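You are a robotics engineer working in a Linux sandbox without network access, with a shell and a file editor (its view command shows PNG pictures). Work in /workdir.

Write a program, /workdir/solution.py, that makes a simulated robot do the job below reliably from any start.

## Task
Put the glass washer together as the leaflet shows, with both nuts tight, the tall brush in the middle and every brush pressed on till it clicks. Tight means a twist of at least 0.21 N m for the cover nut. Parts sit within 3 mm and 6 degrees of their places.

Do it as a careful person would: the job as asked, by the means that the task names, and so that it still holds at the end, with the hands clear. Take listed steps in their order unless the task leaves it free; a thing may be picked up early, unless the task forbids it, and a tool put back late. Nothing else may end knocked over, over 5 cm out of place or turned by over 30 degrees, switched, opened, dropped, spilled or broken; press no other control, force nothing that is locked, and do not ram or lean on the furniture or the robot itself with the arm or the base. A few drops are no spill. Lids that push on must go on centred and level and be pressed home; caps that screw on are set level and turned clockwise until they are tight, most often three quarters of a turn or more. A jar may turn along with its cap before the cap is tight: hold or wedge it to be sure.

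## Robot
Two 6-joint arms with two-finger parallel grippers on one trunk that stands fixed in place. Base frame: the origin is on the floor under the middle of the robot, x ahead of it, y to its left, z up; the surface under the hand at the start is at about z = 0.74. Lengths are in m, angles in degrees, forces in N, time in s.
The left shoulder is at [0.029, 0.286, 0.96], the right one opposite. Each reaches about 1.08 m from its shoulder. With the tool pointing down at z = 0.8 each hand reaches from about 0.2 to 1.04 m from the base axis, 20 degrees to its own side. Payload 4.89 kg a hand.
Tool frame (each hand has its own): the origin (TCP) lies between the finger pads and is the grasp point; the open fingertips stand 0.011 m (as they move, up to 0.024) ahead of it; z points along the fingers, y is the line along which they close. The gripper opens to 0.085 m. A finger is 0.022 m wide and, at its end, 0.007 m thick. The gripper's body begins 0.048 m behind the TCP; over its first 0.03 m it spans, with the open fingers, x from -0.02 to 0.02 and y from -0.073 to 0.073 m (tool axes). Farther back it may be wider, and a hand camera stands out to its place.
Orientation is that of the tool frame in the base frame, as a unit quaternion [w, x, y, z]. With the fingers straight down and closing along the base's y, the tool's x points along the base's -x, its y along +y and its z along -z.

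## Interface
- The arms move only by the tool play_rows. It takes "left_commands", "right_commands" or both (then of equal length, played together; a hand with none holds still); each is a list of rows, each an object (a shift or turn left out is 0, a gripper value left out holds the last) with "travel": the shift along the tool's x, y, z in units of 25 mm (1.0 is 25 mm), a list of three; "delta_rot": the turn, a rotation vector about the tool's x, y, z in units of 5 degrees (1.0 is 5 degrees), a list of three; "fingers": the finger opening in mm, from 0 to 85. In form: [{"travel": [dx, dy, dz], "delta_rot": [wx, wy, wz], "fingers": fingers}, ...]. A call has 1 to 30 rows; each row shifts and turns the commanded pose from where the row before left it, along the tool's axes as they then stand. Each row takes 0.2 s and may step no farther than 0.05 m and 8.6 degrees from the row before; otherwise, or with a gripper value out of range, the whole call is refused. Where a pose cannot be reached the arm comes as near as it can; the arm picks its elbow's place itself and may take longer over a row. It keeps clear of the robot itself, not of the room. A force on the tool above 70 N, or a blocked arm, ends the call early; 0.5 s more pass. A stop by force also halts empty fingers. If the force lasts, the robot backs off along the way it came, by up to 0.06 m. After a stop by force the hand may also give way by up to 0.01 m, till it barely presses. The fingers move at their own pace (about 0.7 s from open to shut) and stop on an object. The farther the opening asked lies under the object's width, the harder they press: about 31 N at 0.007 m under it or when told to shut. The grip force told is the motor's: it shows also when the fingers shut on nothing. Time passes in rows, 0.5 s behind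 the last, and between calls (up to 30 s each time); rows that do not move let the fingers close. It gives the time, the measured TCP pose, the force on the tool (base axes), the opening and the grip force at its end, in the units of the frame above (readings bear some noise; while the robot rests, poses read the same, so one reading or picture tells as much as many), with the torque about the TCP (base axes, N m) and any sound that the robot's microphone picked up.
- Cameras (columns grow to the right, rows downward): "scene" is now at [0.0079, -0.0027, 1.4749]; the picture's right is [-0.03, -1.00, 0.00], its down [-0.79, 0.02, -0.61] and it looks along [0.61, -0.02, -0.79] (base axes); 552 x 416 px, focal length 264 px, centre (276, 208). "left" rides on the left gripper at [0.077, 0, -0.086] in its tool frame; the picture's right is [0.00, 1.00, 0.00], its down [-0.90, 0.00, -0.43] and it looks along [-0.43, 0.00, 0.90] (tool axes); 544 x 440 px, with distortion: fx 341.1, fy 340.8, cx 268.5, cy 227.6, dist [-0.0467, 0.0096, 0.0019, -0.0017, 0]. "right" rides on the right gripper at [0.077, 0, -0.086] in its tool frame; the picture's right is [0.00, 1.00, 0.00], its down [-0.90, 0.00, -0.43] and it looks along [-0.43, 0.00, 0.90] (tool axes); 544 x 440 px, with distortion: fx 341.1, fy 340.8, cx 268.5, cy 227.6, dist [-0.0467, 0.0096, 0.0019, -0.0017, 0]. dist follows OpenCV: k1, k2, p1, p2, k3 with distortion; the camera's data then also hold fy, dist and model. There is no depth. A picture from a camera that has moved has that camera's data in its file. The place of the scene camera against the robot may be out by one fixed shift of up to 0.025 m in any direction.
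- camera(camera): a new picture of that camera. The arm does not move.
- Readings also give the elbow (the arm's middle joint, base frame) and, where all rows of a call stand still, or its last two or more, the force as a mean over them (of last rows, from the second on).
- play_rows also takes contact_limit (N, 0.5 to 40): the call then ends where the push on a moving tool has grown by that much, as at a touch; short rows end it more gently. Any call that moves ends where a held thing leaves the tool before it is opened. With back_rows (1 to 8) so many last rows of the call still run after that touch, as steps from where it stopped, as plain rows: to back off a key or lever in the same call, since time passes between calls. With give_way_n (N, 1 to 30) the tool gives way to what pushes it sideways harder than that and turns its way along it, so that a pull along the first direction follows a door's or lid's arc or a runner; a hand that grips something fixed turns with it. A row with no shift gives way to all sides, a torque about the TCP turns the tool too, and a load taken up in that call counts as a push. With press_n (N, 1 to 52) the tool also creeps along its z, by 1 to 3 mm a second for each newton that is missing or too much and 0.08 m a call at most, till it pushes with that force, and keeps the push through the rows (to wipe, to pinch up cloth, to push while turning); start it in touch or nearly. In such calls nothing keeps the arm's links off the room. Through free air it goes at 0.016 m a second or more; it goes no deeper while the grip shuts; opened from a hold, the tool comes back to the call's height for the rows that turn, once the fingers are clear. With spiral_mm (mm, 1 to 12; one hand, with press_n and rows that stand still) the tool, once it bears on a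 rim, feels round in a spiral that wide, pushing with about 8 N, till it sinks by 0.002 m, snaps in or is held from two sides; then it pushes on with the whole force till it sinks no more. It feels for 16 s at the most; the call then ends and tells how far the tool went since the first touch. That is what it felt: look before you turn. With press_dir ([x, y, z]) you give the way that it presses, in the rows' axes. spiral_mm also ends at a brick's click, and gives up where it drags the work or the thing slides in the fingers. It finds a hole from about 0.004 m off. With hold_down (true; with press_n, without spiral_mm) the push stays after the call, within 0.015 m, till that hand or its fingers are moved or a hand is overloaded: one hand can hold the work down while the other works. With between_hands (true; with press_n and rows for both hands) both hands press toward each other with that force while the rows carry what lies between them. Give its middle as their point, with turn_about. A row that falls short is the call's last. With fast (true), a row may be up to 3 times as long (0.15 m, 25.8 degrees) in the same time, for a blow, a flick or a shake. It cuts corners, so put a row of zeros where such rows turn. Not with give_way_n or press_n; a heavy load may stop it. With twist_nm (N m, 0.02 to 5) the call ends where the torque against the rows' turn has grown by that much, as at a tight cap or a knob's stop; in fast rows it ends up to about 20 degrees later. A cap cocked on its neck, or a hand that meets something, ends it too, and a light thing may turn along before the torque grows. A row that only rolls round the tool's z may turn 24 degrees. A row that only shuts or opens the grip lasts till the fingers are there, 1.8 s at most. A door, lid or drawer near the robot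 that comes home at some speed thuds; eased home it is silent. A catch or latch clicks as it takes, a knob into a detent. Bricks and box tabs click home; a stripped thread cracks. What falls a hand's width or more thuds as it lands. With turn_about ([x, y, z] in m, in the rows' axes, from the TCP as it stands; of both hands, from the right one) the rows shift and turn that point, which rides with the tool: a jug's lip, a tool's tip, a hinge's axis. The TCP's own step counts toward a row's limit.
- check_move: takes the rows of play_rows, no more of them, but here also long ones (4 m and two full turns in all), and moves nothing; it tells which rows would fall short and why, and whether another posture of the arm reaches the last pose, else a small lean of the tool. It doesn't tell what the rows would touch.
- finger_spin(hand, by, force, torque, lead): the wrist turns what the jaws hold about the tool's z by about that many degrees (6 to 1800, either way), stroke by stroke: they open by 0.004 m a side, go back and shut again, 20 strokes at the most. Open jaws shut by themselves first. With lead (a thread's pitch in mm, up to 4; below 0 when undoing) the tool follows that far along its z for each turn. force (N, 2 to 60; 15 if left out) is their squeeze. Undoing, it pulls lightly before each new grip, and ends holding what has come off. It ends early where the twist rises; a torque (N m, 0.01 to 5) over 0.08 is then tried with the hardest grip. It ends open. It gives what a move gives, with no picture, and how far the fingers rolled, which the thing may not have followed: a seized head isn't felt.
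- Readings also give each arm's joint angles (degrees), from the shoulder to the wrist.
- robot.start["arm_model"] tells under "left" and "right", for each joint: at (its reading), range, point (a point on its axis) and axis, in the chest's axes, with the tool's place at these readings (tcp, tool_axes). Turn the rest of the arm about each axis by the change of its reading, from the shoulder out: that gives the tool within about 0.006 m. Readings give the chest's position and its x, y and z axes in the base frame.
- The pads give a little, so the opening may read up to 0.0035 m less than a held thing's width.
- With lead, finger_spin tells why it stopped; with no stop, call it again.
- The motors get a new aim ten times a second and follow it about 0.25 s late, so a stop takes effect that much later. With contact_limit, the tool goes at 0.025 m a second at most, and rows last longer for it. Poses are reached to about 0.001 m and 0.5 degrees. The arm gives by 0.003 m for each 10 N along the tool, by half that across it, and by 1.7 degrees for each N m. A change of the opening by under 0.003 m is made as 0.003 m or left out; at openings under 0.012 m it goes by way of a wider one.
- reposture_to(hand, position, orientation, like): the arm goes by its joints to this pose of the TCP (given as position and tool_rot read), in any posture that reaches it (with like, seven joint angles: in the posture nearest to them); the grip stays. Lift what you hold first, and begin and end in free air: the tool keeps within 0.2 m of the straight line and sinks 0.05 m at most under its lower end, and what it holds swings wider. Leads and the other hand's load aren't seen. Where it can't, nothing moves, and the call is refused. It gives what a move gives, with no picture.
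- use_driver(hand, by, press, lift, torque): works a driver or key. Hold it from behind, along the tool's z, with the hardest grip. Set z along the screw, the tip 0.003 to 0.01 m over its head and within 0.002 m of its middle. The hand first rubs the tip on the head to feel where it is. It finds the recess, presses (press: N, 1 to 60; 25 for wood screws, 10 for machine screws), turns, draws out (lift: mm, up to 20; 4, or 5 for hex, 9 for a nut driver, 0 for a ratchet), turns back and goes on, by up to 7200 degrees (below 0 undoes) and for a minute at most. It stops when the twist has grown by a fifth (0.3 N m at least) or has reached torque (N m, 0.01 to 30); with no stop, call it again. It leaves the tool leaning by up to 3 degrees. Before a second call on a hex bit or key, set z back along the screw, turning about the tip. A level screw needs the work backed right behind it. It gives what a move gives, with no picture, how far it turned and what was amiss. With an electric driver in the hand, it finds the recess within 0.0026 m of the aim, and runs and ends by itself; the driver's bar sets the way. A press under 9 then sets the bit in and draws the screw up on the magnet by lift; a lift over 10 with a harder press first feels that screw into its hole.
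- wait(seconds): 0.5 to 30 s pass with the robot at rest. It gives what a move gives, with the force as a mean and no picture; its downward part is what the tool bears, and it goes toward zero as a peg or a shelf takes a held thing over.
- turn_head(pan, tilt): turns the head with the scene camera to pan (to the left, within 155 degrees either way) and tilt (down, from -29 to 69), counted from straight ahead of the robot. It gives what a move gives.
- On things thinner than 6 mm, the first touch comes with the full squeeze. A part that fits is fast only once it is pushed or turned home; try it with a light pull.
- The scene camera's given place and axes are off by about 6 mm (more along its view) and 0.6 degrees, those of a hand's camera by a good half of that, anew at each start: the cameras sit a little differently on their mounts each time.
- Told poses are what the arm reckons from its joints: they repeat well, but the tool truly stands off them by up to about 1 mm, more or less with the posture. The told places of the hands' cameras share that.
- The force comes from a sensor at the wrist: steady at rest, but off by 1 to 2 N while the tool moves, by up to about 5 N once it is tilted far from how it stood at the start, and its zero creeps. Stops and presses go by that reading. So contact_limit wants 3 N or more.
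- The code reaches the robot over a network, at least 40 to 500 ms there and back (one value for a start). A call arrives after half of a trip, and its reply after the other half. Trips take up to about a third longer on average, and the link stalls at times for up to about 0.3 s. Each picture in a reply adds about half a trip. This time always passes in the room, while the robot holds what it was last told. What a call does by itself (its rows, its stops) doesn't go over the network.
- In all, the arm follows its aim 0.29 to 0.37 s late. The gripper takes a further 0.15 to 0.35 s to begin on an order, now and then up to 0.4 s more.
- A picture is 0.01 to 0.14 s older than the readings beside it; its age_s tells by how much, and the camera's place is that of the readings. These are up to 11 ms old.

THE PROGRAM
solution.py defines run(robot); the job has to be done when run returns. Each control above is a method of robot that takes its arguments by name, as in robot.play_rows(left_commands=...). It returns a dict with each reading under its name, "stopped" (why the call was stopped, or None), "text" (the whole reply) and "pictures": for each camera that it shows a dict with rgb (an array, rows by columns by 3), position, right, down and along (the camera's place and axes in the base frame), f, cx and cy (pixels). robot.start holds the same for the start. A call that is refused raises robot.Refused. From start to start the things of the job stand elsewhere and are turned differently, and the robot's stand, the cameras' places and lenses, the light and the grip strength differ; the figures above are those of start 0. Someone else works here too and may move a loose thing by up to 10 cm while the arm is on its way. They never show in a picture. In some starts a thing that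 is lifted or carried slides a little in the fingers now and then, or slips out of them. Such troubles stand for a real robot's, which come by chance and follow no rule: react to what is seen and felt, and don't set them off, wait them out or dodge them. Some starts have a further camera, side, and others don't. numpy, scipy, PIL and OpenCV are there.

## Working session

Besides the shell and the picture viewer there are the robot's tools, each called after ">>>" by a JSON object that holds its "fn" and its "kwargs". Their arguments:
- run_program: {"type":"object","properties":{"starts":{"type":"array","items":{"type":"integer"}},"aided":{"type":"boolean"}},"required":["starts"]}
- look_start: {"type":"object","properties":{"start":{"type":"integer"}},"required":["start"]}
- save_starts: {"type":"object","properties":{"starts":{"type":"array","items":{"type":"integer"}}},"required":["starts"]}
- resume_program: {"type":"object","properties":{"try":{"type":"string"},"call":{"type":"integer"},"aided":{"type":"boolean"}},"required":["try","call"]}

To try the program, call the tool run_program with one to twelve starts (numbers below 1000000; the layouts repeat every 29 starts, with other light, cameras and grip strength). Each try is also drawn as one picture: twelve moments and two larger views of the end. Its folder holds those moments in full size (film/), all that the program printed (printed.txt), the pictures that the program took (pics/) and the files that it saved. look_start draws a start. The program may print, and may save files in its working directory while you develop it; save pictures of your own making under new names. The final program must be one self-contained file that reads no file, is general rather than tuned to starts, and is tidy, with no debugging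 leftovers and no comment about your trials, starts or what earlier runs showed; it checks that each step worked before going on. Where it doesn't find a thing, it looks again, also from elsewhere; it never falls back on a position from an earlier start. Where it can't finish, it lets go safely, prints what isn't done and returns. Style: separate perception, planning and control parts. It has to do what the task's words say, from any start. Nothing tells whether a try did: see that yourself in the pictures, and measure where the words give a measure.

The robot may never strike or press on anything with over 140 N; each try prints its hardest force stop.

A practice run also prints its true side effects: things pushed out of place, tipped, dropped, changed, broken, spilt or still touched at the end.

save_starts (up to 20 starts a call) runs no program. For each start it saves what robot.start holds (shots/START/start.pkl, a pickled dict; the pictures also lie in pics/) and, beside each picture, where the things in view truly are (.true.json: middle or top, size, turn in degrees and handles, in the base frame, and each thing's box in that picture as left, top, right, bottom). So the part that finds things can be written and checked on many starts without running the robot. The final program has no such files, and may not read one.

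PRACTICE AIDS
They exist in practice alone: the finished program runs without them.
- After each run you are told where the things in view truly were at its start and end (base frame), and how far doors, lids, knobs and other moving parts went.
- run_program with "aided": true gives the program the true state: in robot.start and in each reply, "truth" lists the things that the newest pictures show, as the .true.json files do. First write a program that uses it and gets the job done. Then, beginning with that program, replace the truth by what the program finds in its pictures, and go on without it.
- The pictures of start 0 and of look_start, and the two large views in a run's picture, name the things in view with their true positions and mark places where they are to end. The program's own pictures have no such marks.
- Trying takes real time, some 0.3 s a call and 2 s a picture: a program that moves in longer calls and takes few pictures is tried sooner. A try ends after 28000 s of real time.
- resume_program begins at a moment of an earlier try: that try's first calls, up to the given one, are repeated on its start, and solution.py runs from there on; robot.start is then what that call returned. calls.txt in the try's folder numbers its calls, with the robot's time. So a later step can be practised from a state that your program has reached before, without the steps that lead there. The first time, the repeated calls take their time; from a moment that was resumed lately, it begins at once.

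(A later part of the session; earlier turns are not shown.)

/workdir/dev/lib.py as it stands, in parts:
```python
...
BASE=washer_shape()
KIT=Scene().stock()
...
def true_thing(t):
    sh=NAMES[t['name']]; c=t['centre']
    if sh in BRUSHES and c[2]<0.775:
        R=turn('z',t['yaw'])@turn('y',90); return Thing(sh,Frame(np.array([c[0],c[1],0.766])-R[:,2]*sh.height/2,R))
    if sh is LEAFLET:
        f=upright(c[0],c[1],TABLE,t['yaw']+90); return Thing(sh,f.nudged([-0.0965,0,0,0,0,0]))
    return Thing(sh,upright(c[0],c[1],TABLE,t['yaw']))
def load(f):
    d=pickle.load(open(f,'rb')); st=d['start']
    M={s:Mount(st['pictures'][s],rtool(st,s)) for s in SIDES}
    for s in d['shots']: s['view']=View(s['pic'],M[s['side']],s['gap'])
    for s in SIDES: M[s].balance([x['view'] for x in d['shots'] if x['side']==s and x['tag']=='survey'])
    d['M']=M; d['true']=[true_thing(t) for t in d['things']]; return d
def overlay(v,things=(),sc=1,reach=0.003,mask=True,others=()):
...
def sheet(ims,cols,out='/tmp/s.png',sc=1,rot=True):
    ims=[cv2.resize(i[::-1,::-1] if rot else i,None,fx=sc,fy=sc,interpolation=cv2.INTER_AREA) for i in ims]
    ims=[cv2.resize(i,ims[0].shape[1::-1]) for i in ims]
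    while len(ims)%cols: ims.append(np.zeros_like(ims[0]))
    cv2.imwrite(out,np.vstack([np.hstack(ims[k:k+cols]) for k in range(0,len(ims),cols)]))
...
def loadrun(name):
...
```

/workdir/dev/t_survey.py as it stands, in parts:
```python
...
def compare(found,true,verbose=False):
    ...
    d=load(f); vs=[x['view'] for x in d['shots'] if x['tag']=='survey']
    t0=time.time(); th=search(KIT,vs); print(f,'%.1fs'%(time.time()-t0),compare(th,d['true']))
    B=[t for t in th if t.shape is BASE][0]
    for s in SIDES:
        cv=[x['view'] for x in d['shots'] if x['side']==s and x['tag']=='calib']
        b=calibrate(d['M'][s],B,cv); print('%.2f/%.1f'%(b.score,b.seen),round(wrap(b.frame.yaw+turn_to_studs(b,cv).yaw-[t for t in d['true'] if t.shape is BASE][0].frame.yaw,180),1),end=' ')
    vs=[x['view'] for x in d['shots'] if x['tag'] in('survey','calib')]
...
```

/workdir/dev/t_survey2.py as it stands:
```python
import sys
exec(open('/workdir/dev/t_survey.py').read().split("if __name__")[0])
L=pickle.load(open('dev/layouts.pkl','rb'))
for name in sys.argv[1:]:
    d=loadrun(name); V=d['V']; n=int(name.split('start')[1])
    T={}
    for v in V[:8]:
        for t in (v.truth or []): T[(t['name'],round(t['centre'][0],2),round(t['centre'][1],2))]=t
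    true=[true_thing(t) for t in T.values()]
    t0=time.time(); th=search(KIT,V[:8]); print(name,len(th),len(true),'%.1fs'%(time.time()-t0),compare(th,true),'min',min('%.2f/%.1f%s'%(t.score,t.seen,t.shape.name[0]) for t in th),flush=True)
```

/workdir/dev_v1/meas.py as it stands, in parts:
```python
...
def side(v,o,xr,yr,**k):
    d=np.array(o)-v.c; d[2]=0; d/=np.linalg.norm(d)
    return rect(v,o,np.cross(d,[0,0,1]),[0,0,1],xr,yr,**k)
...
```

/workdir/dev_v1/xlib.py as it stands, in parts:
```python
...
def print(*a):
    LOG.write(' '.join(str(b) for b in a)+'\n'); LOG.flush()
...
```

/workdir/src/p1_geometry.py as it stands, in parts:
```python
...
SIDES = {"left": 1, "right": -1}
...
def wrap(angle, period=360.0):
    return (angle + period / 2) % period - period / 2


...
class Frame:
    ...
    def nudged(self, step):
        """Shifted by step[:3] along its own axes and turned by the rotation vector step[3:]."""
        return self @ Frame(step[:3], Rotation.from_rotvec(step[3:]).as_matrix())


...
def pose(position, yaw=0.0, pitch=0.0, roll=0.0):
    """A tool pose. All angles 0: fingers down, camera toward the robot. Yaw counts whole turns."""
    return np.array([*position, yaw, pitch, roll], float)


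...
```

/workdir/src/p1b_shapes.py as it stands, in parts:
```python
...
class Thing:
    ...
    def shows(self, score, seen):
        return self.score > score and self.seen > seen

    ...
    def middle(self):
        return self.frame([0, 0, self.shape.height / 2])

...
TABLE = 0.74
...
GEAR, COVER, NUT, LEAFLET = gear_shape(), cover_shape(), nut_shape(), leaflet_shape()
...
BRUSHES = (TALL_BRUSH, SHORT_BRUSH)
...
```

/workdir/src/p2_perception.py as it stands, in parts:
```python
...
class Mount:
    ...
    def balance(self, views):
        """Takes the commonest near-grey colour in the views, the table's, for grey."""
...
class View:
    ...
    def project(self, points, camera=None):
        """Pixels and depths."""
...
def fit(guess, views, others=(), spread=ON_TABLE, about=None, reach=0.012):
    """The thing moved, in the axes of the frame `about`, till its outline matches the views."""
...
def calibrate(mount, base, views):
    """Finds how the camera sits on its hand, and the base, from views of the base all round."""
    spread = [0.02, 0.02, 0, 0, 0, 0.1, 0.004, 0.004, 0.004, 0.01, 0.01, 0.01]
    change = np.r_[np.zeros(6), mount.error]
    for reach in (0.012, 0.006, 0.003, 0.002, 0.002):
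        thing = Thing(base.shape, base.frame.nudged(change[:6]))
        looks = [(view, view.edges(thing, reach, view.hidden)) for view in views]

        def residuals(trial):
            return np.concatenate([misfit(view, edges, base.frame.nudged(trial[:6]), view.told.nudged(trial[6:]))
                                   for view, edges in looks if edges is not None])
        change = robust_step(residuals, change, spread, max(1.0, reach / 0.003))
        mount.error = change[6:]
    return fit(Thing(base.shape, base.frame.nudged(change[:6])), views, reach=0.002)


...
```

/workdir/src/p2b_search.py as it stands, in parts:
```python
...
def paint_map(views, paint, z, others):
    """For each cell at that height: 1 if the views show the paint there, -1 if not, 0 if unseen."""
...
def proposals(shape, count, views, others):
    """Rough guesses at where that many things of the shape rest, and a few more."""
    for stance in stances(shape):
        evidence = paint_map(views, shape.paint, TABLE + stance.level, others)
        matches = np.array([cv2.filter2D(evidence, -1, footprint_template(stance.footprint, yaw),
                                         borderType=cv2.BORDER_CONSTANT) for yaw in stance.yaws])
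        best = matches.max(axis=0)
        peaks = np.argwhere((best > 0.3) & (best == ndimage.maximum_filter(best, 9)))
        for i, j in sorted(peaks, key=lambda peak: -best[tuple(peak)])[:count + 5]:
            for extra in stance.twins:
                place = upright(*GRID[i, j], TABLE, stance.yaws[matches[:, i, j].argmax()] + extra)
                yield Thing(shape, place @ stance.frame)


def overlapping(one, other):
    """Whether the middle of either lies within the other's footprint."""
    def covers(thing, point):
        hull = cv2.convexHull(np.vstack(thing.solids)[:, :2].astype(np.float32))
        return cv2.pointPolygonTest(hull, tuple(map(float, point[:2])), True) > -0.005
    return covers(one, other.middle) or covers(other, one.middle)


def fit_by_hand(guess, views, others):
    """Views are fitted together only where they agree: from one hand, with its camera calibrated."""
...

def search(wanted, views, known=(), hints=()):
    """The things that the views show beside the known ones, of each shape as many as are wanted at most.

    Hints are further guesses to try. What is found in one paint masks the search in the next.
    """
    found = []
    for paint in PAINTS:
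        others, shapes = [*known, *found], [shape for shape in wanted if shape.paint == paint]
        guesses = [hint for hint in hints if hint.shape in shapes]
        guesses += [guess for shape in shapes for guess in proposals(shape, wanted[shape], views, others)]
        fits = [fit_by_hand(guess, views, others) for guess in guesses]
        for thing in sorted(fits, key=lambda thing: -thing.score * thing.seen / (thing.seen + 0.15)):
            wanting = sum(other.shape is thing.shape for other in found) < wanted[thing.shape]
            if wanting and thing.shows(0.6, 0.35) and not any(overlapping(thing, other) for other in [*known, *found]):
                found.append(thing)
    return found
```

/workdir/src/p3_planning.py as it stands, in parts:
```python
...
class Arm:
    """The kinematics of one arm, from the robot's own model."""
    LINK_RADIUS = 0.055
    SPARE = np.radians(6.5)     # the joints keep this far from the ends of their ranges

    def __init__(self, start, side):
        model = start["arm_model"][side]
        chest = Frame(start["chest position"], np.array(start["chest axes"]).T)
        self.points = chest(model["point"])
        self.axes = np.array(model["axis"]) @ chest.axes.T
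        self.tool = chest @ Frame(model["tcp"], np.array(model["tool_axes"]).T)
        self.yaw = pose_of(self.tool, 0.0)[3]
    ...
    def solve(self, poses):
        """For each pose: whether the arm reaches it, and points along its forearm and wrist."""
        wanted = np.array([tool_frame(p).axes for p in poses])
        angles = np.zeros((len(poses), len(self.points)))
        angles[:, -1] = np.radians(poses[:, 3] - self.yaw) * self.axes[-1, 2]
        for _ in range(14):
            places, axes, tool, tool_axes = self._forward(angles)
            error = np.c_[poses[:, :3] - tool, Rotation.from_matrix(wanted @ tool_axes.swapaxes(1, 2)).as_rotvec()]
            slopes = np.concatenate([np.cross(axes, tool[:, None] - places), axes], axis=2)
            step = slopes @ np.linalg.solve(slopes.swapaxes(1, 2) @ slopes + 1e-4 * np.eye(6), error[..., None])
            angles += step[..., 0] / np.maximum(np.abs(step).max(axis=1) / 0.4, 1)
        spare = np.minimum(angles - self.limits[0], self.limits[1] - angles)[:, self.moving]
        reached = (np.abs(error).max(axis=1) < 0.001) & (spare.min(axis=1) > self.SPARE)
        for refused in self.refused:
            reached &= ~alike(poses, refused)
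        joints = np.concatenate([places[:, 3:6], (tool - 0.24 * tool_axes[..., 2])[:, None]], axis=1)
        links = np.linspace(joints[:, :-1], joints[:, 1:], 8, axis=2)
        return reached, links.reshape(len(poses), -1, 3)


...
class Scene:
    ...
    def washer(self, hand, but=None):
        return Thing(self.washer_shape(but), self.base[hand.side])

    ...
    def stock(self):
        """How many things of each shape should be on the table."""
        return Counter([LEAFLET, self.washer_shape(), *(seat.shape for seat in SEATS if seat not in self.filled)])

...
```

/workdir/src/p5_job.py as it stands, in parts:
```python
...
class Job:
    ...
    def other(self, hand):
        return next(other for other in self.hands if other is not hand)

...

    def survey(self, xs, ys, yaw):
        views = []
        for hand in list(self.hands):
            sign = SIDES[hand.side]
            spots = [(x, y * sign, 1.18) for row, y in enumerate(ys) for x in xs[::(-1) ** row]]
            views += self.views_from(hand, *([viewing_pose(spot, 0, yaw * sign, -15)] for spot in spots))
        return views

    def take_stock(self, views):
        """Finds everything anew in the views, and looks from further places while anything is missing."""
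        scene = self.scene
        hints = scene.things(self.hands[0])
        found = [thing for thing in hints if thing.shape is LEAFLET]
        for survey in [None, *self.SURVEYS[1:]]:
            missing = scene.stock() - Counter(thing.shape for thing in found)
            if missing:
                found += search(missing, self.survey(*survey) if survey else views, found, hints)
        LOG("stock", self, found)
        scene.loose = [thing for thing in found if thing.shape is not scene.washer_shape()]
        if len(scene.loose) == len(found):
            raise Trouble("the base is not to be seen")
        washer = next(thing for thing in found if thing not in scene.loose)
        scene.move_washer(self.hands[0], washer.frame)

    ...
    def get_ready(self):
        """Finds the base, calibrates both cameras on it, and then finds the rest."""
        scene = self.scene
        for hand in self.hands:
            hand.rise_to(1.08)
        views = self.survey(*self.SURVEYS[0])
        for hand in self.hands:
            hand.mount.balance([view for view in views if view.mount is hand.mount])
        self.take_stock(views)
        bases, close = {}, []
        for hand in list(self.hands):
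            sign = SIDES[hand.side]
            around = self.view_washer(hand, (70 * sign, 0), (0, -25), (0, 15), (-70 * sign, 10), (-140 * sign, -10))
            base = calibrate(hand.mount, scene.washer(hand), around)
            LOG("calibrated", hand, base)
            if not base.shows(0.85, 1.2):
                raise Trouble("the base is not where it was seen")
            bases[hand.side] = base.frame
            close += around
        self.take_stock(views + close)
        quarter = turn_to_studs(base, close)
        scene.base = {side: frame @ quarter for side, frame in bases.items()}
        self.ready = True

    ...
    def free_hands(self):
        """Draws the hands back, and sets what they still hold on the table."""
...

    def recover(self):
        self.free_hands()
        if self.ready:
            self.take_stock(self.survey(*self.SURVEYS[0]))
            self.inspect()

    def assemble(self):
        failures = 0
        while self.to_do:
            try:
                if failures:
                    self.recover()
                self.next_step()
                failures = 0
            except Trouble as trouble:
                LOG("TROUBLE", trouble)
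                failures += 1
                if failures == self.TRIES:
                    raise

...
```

```bash
cd /workdir
cat > /tmp/t.py <<'EOF'
exec(open('/workdir/dev/lib.py').read())
st=pickle.load(open('shots/3/start.pkl','rb'))
for s in SIDES: print(s,st['arm_model'][s]['range'],st['arm_model'][s]['at'])
a=Arm(st,'left')
for xy in ((0.74,0.47),(0.6,0.1),(0.5,0.5)):
    ys=np.arange(-260,261,2); ok=a.solve(np.array([pose([*xy,0.77],y) for y in ys]))[0]; print(xy,ys[ok].min(),ys[ok].max())
ims=[]
for name in ('015_start1','015_start4'):
    d=loadrun(name); V=d['V'][:8]; th=search(KIT,V)
    tgt=[0.55,-0.47,0.766] if name[-1]=='1' else [0.6,0.33,0.766]
    for v in V:
        p=v.project(np.array(tgt))[0]
        if 0<p[0]<544 and 0<p[1]<440: ims.append(overlay(v,[t for t in th if t.shape in BRUSHES]))
print(len(ims)); sheet(ims,3,sc=0.8)
EOF
python /tmp/t.py; grep -h "^.* pre . .*brush" runs/015_*/log.txt | grep -o "pre . .*yaw -\?1[6-9][0-9]" | cut -c1-110
```

```text
left [[-170.0, 170.0], [-95.0, 112.0], [0.0, 0.0], [2.0, 164.0], [-66.0, 273.0], [-170.0, 170.0], [-175.0, 175.0]] [-3.75, 14.77, 0.0, 83.68, 98.44, 90.0, -3.78]
right [[-170.0, 170.0], [-95.0, 112.0], [0.0, 0.0], [2.0, 164.0], [-66.0, 273.0], [-170.0, 170.0], [-175.0, 175.0]] [9.21, 0.52, 0.0, 101.55, 102.07, 89.99, 9.2]
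(0.74, 0.47) -152 184
(0.6, 0.1) -186 150
(0.5, 0.5) -140 196
7
pre R tall brush [0.459, -0.462, 0.766] moved [ 0.4 -1. ] sc 0.94/0.80 yaw -196
pre R short brush [0.561, -0.176, 0.766] moved [ 0.2 -0.5] sc 0.88/0.71 yaw 166
pre R tall brush [0.67, -0.36, 0.766] moved [0.1 0.6] sc 0.86/0.79 yaw 165
```

View /tmp/s.png

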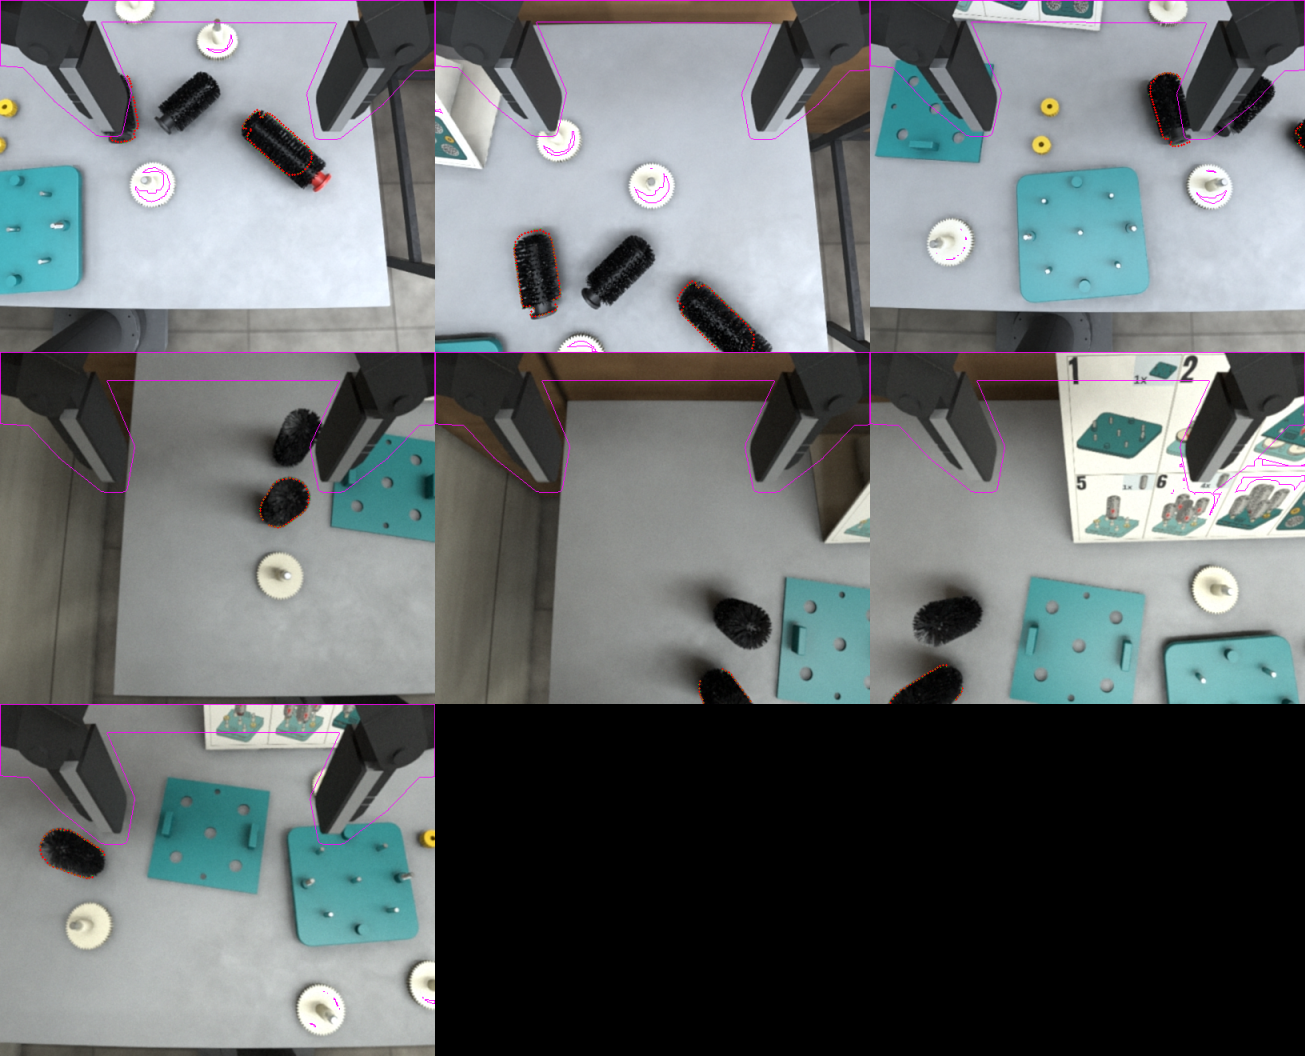

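```bash
cd /workdir
cat > /tmp/t.py <<'EOF'
exec(open('/workdir/dev/lib.py').read())
ims=[]
for name in ('015_start1','015_start4'):
    d=loadrun(name); V=d['V'][:8]; oth=search(Counter([LEAFLET,BASE,COVER]),V)
    for sh in BRUSHES:
        out=[]
        for g in proposals(sh,KIT[sh],V,oth):
            f=fit_by_hand(g,V,oth); out.append('%s(%.2f,%.2f)%.2f/%.1f'%('' if g.lies else '^',*g.middle[:2],f.score,f.seen))
        print(name,sh.name,' '.join(out))
    e=paint_map(V,'black',TABLE+0.026,oth); ims.append(cv2.cvtColor(((e+1)*127).astype(np.uint8),cv2.COLOR_GRAY2BGR))
sheet(ims,2,sc=1.4)
EOF
python /tmp/t.py
```

```text
015_start1 tall brush (0.51,-0.54)0.63/1.4 (0.51,-0.54)0.72/1.4 (0.39,0.42)0.57/1.3 (0.39,0.42)0.69/1.3 (0.64,0.35)0.57/2.1 (0.64,0.35)0.49/2.2 (0.59,-0.27)0.38/2.4 (0.59,-0.27)0.35/2.4 (0.60,-0.39)0.41/2.3 (0.60,-0.39)0.42/2.4 (0.77,-0.71)0.34/0.7 (0.77,-0.71)0.34/0.7 ^(0.47,-0.56)0.18/0.5 ^(0.47,-0.69)0.00/0.4 ^(0.65,-0.69)0.00/0.3 ^(0.38,0.43)0.39/0.7 ^(0.74,0.59)0.00/0.4 ^(0.36,-0.69)0.44/0.3
015_start1 short brush (0.39,0.41)0.80/1.4 (0.39,0.41)0.95/1.4 (0.63,0.35)0.84/2.1 (0.63,0.35)0.72/2.2 (0.59,-0.27)0.62/2.1 (0.59,-0.27)0.55/2.2 (0.59,-0.39)0.55/2.3 (0.59,-0.39)0.60/2.4 (0.50,-0.55)0.65/1.1 (0.50,-0.55)0.62/1.2 (0.53,-0.52)0.68/1.4 (0.53,-0.52)0.76/1.4 (0.76,-0.71)0.27/0.7 (0.76,-0.71)0.32/0.7 (0.51,-0.71)0.19/1.1 (0.51,-0.71)0.20/1.0 (0.68,-0.71)0.26/0.7 (0.68,-0.71)0.24/0.8 ^(0.48,-0.56)0.26/0.5 ^(0.38,0.43)0.44/0.7 ^(0.47,-0.69)0.00/0.5 ^(0.64,-0.70)0.00/0.3 ^(0.40,0.39)0.31/0.9 ^(0.36,-0.69)0.52/0.3 ^(0.61,0.36)0.31/1.4 ^(0.61,-0.41)0.27/1.4 ^(0.55,-0.50)0.32/1.0
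015_start4 tall brush (0.52,-0.47)0.97/2.0 (0.52,-0.47)0.85/2.0 (0.37,-0.47)0.45/1.1 (0.37,-0.47)0.48/1.1 (0.40,-0.33)0.58/1.5 (0.40,-0.33)0.53/1.6 (0.97,-0.54)0.56/0.4 (0.97,-0.54)0.62/0.4 (0.98,-0.30)0.58/0.4 (0.98,-0.30)0.54/0.4 (0.71,0.62)0.46/0.8 (0.71,0.62)0.43/0.9 ^(0.36,-0.49)0.42/0.5 ^(0.38,-0.45)0.35/0.6 ^(0.48,-0.49)0.29/0.8 ^(0.76,0.60)0.00/0.3 ^(0.50,0.35)0.69/1.4 ^(0.94,-0.35)0.00/0.3
015_start4 short brush (0.40,-0.33)0.94/1.5 (0.40,-0.33)0.73/1.5 (0.37,-0.47)0.95/1.0 (0.37,-0.47)0.83/1.0 (0.53,-0.45)0.87/2.1 (0.53,-0.45)0.84/2.1 (0.52,-0.47)0.70/1.9 (0.52,-0.47)0.65/1.9 (0.98,-0.56)0.54/0.4 (0.98,-0.56)0.44/0.4 (0.98,-0.30)0.38/0.5 (0.98,-0.30)0.40/0.5 (0.73,0.62)0.36/0.8 (0.73,0.62)0.37/0.8 (0.98,-0.34)0.37/0.5 (0.98,-0.34)0.40/0.5 (0.60,0.33)0.21/2.1 (0.60,0.33)0.19/2.1 ^(0.36,-0.50)0.41/0.5 ^(0.48,-0.50)0.35/0.7 ^(0.38,-0.45)0.46/0.6 ^(0.76,0.61)0.00/0.4 ^(0.50,0.35)0.96/1.4 ^(0.96,-0.35)0.00/0.3 ^(0.96,-0.57)0.00/0.1 ^(0.96,-0.52)0.00/0.3 ^(0.43,-0.33)0.24/1.0
```

View /tmp/s.png

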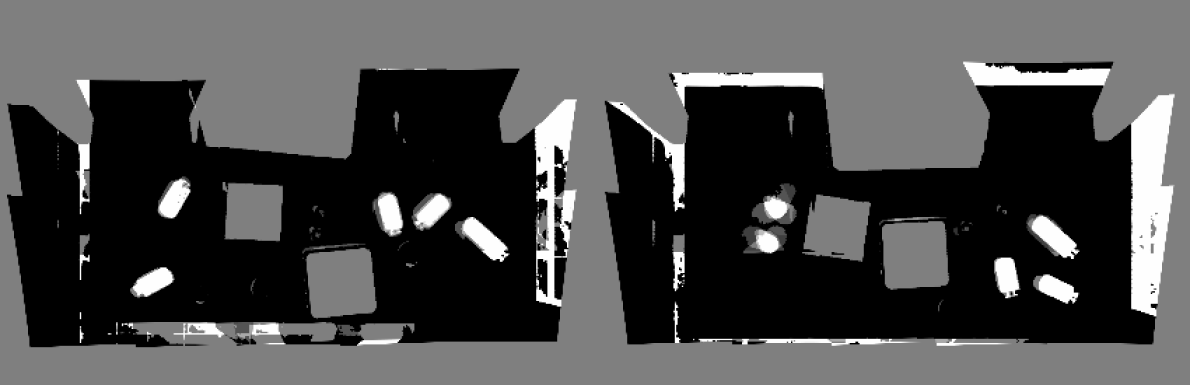

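```bash
cd /workdir
cat > /tmp/t.py <<'EOF'
exec(open('/workdir/dev/lib.py').read())
for n in (1,7,6,28,13,0,4):
    d=loadrun(f'015_start{n}'); V=d['V']
    T={}
    for v in V[:8]:
        for t in (v.truth or []): T[(t['name'],round(t['centre'][0],2),round(t['centre'][1],2))]=t
    true=[true_thing(t) for t in T.values()]
    print(n,'base',d['base']['left'].origin[:2].round(2),''.join(v.side[0] for v in V[:20]))
    for s in SIDES:
        E=[]
        for v in V[:8]:
            if v.side!=s: continue
            for t in true:
                if t.shape in (GEAR,NUT):
                    f=fit(t,[v])
                    if f.shows(0.7,0.8): E.append((f.middle-t.middle)[:2]*1000)
        E=np.array(E); print('  ',s,'err',(d['M'][s].error*[1000,1000,1000,57.3,57.3,57.3]).round(1),'n',len(E),'mean',E.mean(0).round(1),'sd',E.std(0).round(1))
EOF
python /tmp/t.py
```

```text
1 base [ 0.39 -0.13] llllrrrrrrrrrlllllrr
   left err [-0.9  1.9 -5.8 -0.1  0.2 -0.3] n 5 mean [-0.5 -0.6] sd [0.3 0.4]
   right err [-2.1  1.6  1.2 -0.7  0.6 -0.9] n 10 mean [-0.8  1.7] sd [2.4 2. ]
7 base [0.53 0.03] llllrrrrrrrrrlllllrr
   left err [ 2.1  1.5  7.5 -0.1  0.2  0.3] n 9 mean [-0.3  0.3] sd [0.7 0.9]
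   right err [ 1.  -4.  -3.8 -0.3 -0.1  0.5] n 9 mean [ 1.7 -0.2] sd [1.2 1.1]
6 base [0.46 0.05] llllrrrrrrrrrlllllrr
   left err [ 1.1 -2.  -2.2  0.   0.2  0.2] n 8 mean [-0.6 -0.4] sd [0.6 0.7]
   right err [ 0.1 -0.3 -0.5  0.2 -0.1  0.1] n 11 mean [0.1 0.7] sd [0.7 0.4]
28 base [ 0.45 -0.1 ] llllrrrrrrrrrlllllll
   left err [-3.   1.6 -3.5 -0.  -0.  -0.1] n 3 mean [-0.9 -0.1] sd [0.2 0.3]
   right err [-3.3 -4.8  0.4 -0.4  0.4  0. ] n 15 mean [-0.1 -0.6] sd [0.6 0.5]
13 base [ 0.62 -0.05] llllrrrrrrrrrlllllrr
   left err [-1.7 -0.7  2.3 -0.4 -0.1  0.5] n 5 mean [-0.9 -1.3] sd [0.3 0.2]
   right err [ 2.8 -2.5  1.1  0.2 -0.2  0.5] n 11 mean [-0.5 -0.3] sd [1. 1.]
0 base [ 0.57 -0.05] llllrrrrrrrrrlllllrr
   left err [ 0.  -2.2  2.   0.   0.1  0.2] n 6 mean [-0.1 -1.2] sd [0.3 0.4]
   right err [ 0.6  2.8 -1.2 -0.2 -0.4  0.3] n 11 mean [0.3 0.4] sd [0.7 0.6]
4 base [ 0.47 -0.07] llllrrrrrrrrrlllllrr
   left err [ 0.5  2.7  1.  -0.1  0.  -0.1] n 4 mean [0.  1.1] sd [0.4 0.4]
   right err [-4.7  0.5  2.9  0.1  0.2  0.1] n 14 mean [0.9 0.5] sd [0.8 0.7]
```

```bash
cd /workdir
cat > /tmp/t.py <<'EOF'
exec(open('/workdir/dev/lib.py').read())
for n in map(int,sys.argv[1:]):
    d=loadrun(f'015_start{n}'); V=d['V']
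    T={}
    for v in V[:8]:
        for t in (v.truth or []): T[(t['name'],round(t['centre'][0],2),round(t['centre'][1],2))]=t
    true=[true_thing(t) for t in T.values()]; B=[t for t in true if t.shape is BASE][0]
    for extra in (0,1):
      out=[]
      for s in SIDES:
        d['M'][s].error=np.zeros(6)
        vs=[v for v in V[8:18] if v.side==s]+([v for v in V[:8] if v.side==s] if extra else [])
        for v in vs: v.__dict__.pop('hidden',None)
        b=calibrate(d['M'][s],B,vs)
        E=[]
        for v in V[:8]:
            if v.side!=s: continue
            for t in true:
                if t.shape in (GEAR,NUT):
                    f=fit(t,[v])
                    if f.shows(0.7,0.8): E.append((f.middle-t.middle)[:2]*1000)
        E=np.array(E); out.append('%s roll %.2f yaw %.2f d %s sc %.2f sd %.1f'%(s[0],d['M'][s].error[5]*57.3,wrap(b.frame.yaw-B.frame.yaw,90),((b.frame.origin-B.frame.origin)[:2]*1000).round(1),b.score,np.linalg.norm(E.std(0))))
      print(n,extra,' | '.join(out))
EOF
(python /tmp/t.py 1 7 6 28 13 > /tmp/a.txt & python /tmp/t.py 0 4 2 5 8 > /tmp/b.txt; wait); cat /tmp/a.txt /tmp/b.txt
```

```text
1 0 l roll -0.27 yaw -0.19 d [ 0.2 -0.5] sc 0.93 sd 0.5 | r roll -1.00 yaw 0.93 d [-0.5 -0.2] sc 0.98 sd 3.4
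1 1 l roll -0.20 yaw -0.26 d [ 0.2 -0.5] sc 0.90 sd 0.7 | r roll 0.02 yaw -0.21 d [-0.5 -0.4] sc 0.97 sd 0.7
7 0 l roll 0.25 yaw -0.68 d [0.  0.9] sc 0.93 sd 1.2 | r roll 0.48 yaw -0.99 d [0.2 0.4] sc 0.98 sd 1.6
7 1 l roll 0.00 yaw -0.44 d [0.  0.9] sc 0.95 sd 1.0 | r roll -0.06 yaw -0.44 d [0.2 0.4] sc 0.98 sd 0.6
6 0 l roll 0.11 yaw -0.15 d [-0.3  0.1] sc 0.96 sd 0.8 | r roll 0.12 yaw -0.19 d [-0.3  0.8] sc 0.98 sd 0.8
6 1 l roll 0.02 yaw -0.08 d [-0.3  0.1] sc 0.93 sd 0.8 | r roll 0.07 yaw -0.14 d [-0.3  0.8] sc 0.94 sd 0.8
28 0 l roll 0.01 yaw -0.45 d [-0.6 -0.5] sc 0.97 sd 0.4 | r roll 0.01 yaw -0.22 d [-0.6 -0.5] sc 0.98 sd 0.8
28 1 l roll -0.23 yaw -0.22 d [-0.6 -0.5] sc 0.88 sd 0.4 | r roll 0.11 yaw -0.33 d [-0.6 -0.5] sc 0.93 sd 0.8
13 0 l roll 0.41 yaw -0.01 d [ 0.  -0.7] sc 0.93 sd 0.2 | r roll 0.51 yaw -0.17 d [-0.9  0.5] sc 0.98 sd 1.5
13 1 l roll 0.19 yaw 0.25 d [ 0.  -0.8] sc 0.89 sd 0.4 | r roll 0.16 yaw 0.21 d [-0.9  0.5] sc 0.98 sd 1.0
0 0 l roll 0.15 yaw 0.17 d [ 0.4 -0.1] sc 0.98 sd 0.6 | r roll 0.37 yaw 0.07 d [0.1 1. ] sc 0.98 sd 1.0
0 1 l roll 0.05 yaw 0.33 d [ 0.4 -0.1] sc 0.93 sd 0.4 | r roll 0.16 yaw 0.33 d [0.1 1. ] sc 0.98 sd 0.6
4 0 l roll -0.16 yaw -0.44 d [0.9 0.8] sc 0.93 sd 0.7 | r roll 0.07 yaw -0.44 d [ 0.4 -0.5] sc 0.97 sd 1.1
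4 1 l roll -0.16 yaw -0.46 d [0.9 0.8] sc 0.89 sd 0.6 | r roll 0.16 yaw -0.56 d [ 0.4 -0.5] sc 0.97 sd 0.8
2 0 l roll 0.55 yaw -0.06 d [-0.   0.4] sc 0.94 sd 1.0 | r roll 0.15 yaw -0.15 d [ 1.1 -0.2] sc 0.98 sd 1.3
2 1 l roll 0.35 yaw 0.15 d [-0.   0.4] sc 0.95 sd 0.8 | r roll -0.12 yaw 0.13 d [ 1.1 -0.2] sc 0.98 sd 0.9
5 0 l roll 0.08 yaw -0.35 d [-1.4  0. ] sc 0.97 sd 0.7 | r roll -0.30 yaw -0.05 d [-0.9  0.4] sc 0.99 sd 1.0
5 1 l roll 0.05 yaw -0.31 d [-1.4  0.1] sc 0.88 sd 0.6 | r roll -0.31 yaw -0.06 d [-0.9  0.4] sc 0.99 sd 1.1
8 0 l roll 0.20 yaw -0.78 d [ 0.5 -0. ] sc 0.95 sd 1.1 | r roll 0.36 yaw -0.39 d [0.5 0.2] sc 0.97 sd 0.7
8 1 l roll -0.30 yaw -0.27 d [ 0.4 -0. ] sc 0.96 sd 0.9 | r roll 0.46 yaw -0.48 d [0.5 0.2] sc 0.98 sd 0.7
```

```bash
cd /workdir
cat > /tmp/t.py <<'EOF'
exec(open('/workdir/dev/lib.py').read())
def per_view(guess,views,others):
    fits=[fit(guess,[v],others) for v in views]; seen=sum(t.seen for t in fits)
    return Thing(guess.shape,max(fits,key=lambda t:t.score*t.seen).frame,sum(t.score*t.seen for t in fits)/max(seen,1e-9),seen)
sure=lambda t:t.score*t.seen/(t.seen+0.15)
for n in map(int,sys.argv[1:]):
    d=loadrun(f'015_start{n}'); V=d['V']
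    T={}
    for v in V[:8]:
        for t in (v.truth or []): T[(t['name'],round(t['centre'][0],2),round(t['centre'][1],2))]=t
    true=[true_thing(t) for t in T.values()]; B=[t for t in true if t.shape is BASE][0]
    for s in SIDES: calibrate(d['M'][s],B,[v for v in V[:18] if v.side==s])
    oth=[t for t in true if t.shape in (LEAFLET,BASE,COVER)]; vs=V[:8]
    G=[g for sh in BRUSHES for g in proposals(sh,KIT[sh]+8,vs,oth)]
    for name,f in (('joint',fit_by_hand),('each',per_view)):
        F=[f(g,vs,oth) for g in G]; out=[]
        for t in true:
            if t.shape in BRUSHES:
                ok=lambda x:x.shape is t.shape and np.linalg.norm(x.middle-t.middle)<0.012 and x.frame.axes[:,2]@t.frame.axes[:,2]>0.9
                near=[x for x in F if overlapping(x,t)]
                out.append('%s %.2f>%.2f|%.2f'%(t.shape.name[0],max([sure(x) for x in near if ok(x)],default=0),max([sure(x) for x in near if not ok(x) and x.shape is t.shape],default=0),max([sure(x) for x in near if x.shape is not t.shape],default=0)))
        print(n,name,' '.join(out),'ghost %.2f'%max([sure(x) for x in F if not any(overlapping(x,t) for t in true)],default=0))
EOF
(python /tmp/t.py 1 7 6 28 13 > /tmp/a.txt & python /tmp/t.py 0 4 2 5 8 > /tmp/b.txt; wait); cat /tmp/a.txt /tmp/b.txt
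```

```text
1 joint t 0.86>0.79|0.80 s 0.85>0.73|0.59 s 0.84>0.69|0.50 s 0.81>0.66|0.53 s 0.85>0.70|0.61 ghost 0.37
1 each t 0.85>0.78|0.79 s 0.84>0.71|0.58 s 0.85>0.69|0.50 s 0.81>0.65|0.45 s 0.85>0.75|0.60 ghost 0.39
7 joint t 0.87>0.77|0.75 s 0.78>0.66|0.44 s 0.86>0.71|0.61 s 0.90>0.77|0.64 s 0.74>0.63|0.38 ghost 0.33
7 each t 0.87>0.75|0.77 s 0.79>0.64|0.44 s 0.84>0.74|0.62 s 0.90>0.75|0.65 s 0.74>0.59|0.38 ghost 0.32
6 joint t 0.85>0.78|0.75 s 0.76>0.62|0.41 s 0.74>0.67|0.53 s 0.85>0.70|0.53 s 0.87>0.75|0.47 ghost 0.56
6 each t 0.85>0.78|0.77 s 0.80>0.69|0.49 s 0.82>0.68|0.52 s 0.86>0.65|0.52 s 0.89>0.73|0.49 ghost 0.57
28 joint t 0.77>0.65|0.65 s 0.81>0.69|0.37 s 0.87>0.71|0.55 s 0.86>0.76|0.50 s 0.84>0.74|0.60 ghost 0.49
28 each t 0.77>0.65|0.65 s 0.81>0.68|0.39 s 0.87>0.73|0.57 s 0.80>0.70|0.50 s 0.84>0.75|0.60 ghost 0.49
13 joint t 0.79>0.67|0.71 s 0.84>0.71|0.42 s 0.86>0.67|0.53 s 0.89>0.26|0.60 s 0.84>0.69|0.41 ghost 0.60
13 each t 0.71>0.60|0.67 s 0.87>0.73|0.51 s 0.84>0.69|0.54 s 0.89>0.27|0.59 s 0.80>0.62|0.46 ghost 0.61
0 joint t 0.83>0.73|0.77 s 0.88>0.73|0.57 s 0.92>0.75|0.58 s 0.89>0.74|0.63 s 0.88>0.80|0.46 ghost 0.36
0 each t 0.71>0.63|0.75 s 0.85>0.78|0.52 s 0.90>0.74|0.59 s 0.90>0.74|0.57 s 0.88>0.76|0.56 ghost 0.36
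4 joint t 0.90>0.78|0.83 s 0.84>0.68|0.42 s 0.86>0.67|0.47 s 0.86>0.18|0.53 s 0.87>0.28|0.62 ghost 0.60
4 each t 0.89>0.79|0.83 s 0.83>0.69|0.54 s 0.86>0.65|0.42 s 0.87>0.21|0.53 s 0.86>0.29|0.62 ghost 0.61
2 joint t 0.82>0.75|0.75 s 0.82>0.74|0.54 s 0.82>0.70|0.60 s 0.87>0.73|0.53 s 0.84>0.72|0.59 ghost 0.37
2 each t 0.81>0.71|0.74 s 0.86>0.74|0.58 s 0.82>0.67|0.61 s 0.88>0.72|0.50 s 0.84>0.71|0.59 ghost 0.37
5 joint t 0.78>0.73|0.73 s 0.82>0.70|0.51 s 0.86>0.77|0.43 s 0.90>0.79|0.54 s 0.87>0.75|0.50 ghost 0.48
5 each t 0.75>0.67|0.65 s 0.79>0.68|0.50 s 0.87>0.72|0.45 s 0.91>0.78|0.62 s 0.87>0.72|0.47 ghost 0.47
8 joint t 0.86>0.77|0.75 s 0.81>0.68|0.45 s 0.81>0.66|0.54 s 0.87>0.72|0.66 s 0.85>0.71|0.60 ghost 0.46
8 each t 0.85>0.78|0.74 s 0.79>0.66|0.43 s 0.82>0.70|0.51 s 0.86>0.70|0.58 s 0.69>0.62|0.53 ghost 0.46
```

```bash
cd /workdir
python - <<'EOF'
p='/workdir/src/p2b_search.py'; s=open(p).read()
s=s.replace("[:count + 5]","[:count + 10]")
a=s.index("        for thing in sorted(fits, key")
s=s[:a]+'''        for thing in sorted(fits, key=sureness, reverse=True):
            wanting = sum(other.shape is thing.shape for other in found) < wanted[thing.shape]
            if wanting and sureness(thing) > 0.62 and not any(overlapping(thing, other) for other in [*known, *found]):
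                found.append(thing)
    return found
'''
s=s.replace("def search(",'''def sureness(thing):
    return thing.score * thing.seen / (thing.seen + 0.15)


def search(''')
open(p,'w').write(s)
p='/workdir/src/p2_perception.py'; s=open(p).read()
s=s.replace('''    """Finds how the camera sits on its hand, and the base, from views of the base all round."""''','''    """Finds how the camera sits on its hand, and the base, from views of the base near, far and all round."""''')
s=s.replace("    return fit(Thing(base.shape, base.frame.nudged(change[:6])), views, reach=0.002)","    return Thing(base.shape, base.frame.nudged(change[:6]))")
open(p,'w').write(s)
p='/workdir/src/p5_job.py'; s=open(p).read()
s=s.replace('''            base = calibrate(hand.mount, scene.washer(hand), around)
''','''            base = calibrate(hand.mount, scene.washer(hand), around + own[hand])
            base = fit(base, around, reach=0.002)
''')
s=s.replace('''        for hand in self.hands:
            hand.mount.balance([view for view in views if view.mount is hand.mount])
''','''        own = {hand: [view for view in views if view.mount is hand.mount] for hand in self.hands}
        for hand in self.hands:
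            hand.mount.balance(own[hand])
''')
s=s.replace('''    def take_stock(self, views):
        """Finds everything anew in the views, and looks from further places while anything is missing."""''','''    def take_stock(self, views, first=0):
        """Finds everything anew in the views of a survey, and makes the others while anything is missing."""''')
s=s.replace('''        for survey in [None, *self.SURVEYS[1:]]:
            missing = scene.stock() - Counter(thing.shape for thing in found)
            if missing:
                found += search(missing, self.survey(*survey) if survey else views, found, hints)
''','''        for number in range(len(self.SURVEYS)):
            missing = scene.stock() - Counter(thing.shape for thing in found)
            if missing:
                found += search(missing, self.survey(first + number) if number else views, found, hints)
''')
s=s.replace('''    def survey(self, xs, ys, yaw):
        views = []
''','''    def survey(self, number):
        """Pictures of the whole table; each number has its own places."""
        xs, ys, yaw = self.SURVEYS[number % len(self.SURVEYS)]
        views = []
''')
s=s.replace("views = self.survey(*self.SURVEYS[0])","views = self.survey(0)")
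s=s.replace('''    def recover(self):
        self.free_hands()
        if self.ready:
            self.take_stock(self.survey(*self.SURVEYS[0]))''','''    def recover(self, attempt):
        self.free_hands()
        if self.ready:
            self.take_stock(self.survey(attempt), attempt)''')
s=s.replace("self.recover()","self.recover(failures - 1)")
open(p,'w').write(s)
p='/workdir/src/p3_planning.py'; s=open(p).read()
s=s.replace("    SPARE = np.radians(6.5)     # the joints keep this far from the ends of their ranges","    SPARE = np.radians([6.5] * 6 + [1.5])       # the joints keep this far from the ends of their ranges")
s=s.replace('''        spare = np.minimum(angles - self.limits[0], self.limits[1] - angles)[:, self.moving]
        reached = (np.abs(error).max(axis=1) < 0.001) & (spare.min(axis=1) > self.SPARE)''','''        within = np.minimum(angles - self.limits[0], self.limits[1] - angles) > self.SPARE
        reached = (np.abs(error).max(axis=1) < 0.001) & within[:, self.moving].all(axis=1)''')
open(p,'w').write(s)
p='/workdir/dev/t_survey.py'; s=open(p).read()
s=s.replace("b=calibrate(d['M'][s],B,cv);","b=fit(calibrate(d['M'][s],B,cv+[x['view'] for x in d['shots'] if x['side']==s and x['tag']=='survey']),cv,reach=0.002);")
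s=s.replace("compare(th,d['true']))\n    B=","compare(th,d['true']),sorted('%.2f%s'%(sureness(t),t.shape.name[0]) for t in th)[:3],['%.2f'%sureness(t) for t in th if t.shape is LEAFLET])\n    B=")
open(p,'w').write(s)
p='/workdir/dev/t_survey2.py'; s=open(p).read()
s=s.replace("    t0=time.time(); th=search","    for s in SIDES: d['M'][s].error=np.zeros(6)\n    t0=time.time(); th=search").replace("min('%.2f/%.1f%s'%(t.score,t.seen,t.shape.name[0]) for t in th)","sorted('%.2f%s'%(sureness(t),t.shape.name[0]) for t in th)[:3],['%.2f'%sureness(t) for t in th if t.shape is LEAFLET]")
open(p,'w').write(s)
EOF
(python dev/t_survey.py > /tmp/a.txt &
python dev/t_survey2.py 015_start{0,4,1,2,5,6,7,8,28,13} > /tmp/b.txt; wait); cat /tmp/a.txt /tmp/b.txt; python dev/build.py
```

```text
runs/012_start12/data.pkl 4.2s  ['0.63t', '0.66s', '0.77s'] ['0.90']
0.95/4.7 -0.2 0.97/4.8 -0.2    CAL 9.6s 
runs/012_start15/data.pkl 4.2s  ['0.79w', '0.82n', '0.82s'] ['0.86']
0.95/4.8 0.1 0.96/4.7 -0.0    CAL 9.0s 
runs/012_start26/data.pkl 4.0s  ['0.70n', '0.77l', '0.78s'] ['0.77']
0.94/4.8 -0.6 0.98/4.7 -0.3    CAL 8.6s 
runs/012_start34/data.pkl 4.5s  ['0.75s', '0.79l', '0.81g'] ['0.79']
0.95/4.7 -0.4 0.98/4.7 -0.2    CAL 9.5s MISS leaflet[ 0.85 -0.04]
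runs/012_start4/data.pkl 4.3s  ['0.84n', '0.87s', '0.87s'] ['0.89']
0.93/4.7 -0.4 0.97/4.7 -0.6    CAL 8.3s 
runs/012_start9/data.pkl 4.0s  ['0.76s', '0.76w', '0.78s'] ['0.88']
0.94/4.7 0.5 0.97/4.8 0.3    CAL 8.2s 
015_start0 15 15 4.7s  min ['0.73t', '0.80l', '0.86n'] ['0.80']
015_start4 15 15 4.3s  min ['0.85s', '0.85s', '0.87l'] ['0.87']
015_start1 15 15 4.7s  min ['0.73s', '0.79s', '0.85l'] ['0.85']
015_start2 15 15 5.1s  min ['0.75s', '0.79t', '0.80w'] ['0.83']
015_start5 15 15 4.8s  min ['0.72t', '0.75n', '0.79s'] ['0.83']
015_start6 15 15 4.5s  min ['0.77s', '0.78s', '0.85s'] ['0.90']
015_start7 15 15 4.6s  min ['0.71l', '0.76s', '0.78s'] ['0.71']
015_start8 15 15 4.4s  min ['0.71s', '0.81s', '0.83n'] ['0.84']
015_start28 15 15 4.0s  min ['0.80s', '0.80s', '0.80t'] ['0.90']
015_start13 15 15 4.0s  min ['0.73t', '0.81s', '0.81s'] ['0.89']
1699 lines
```

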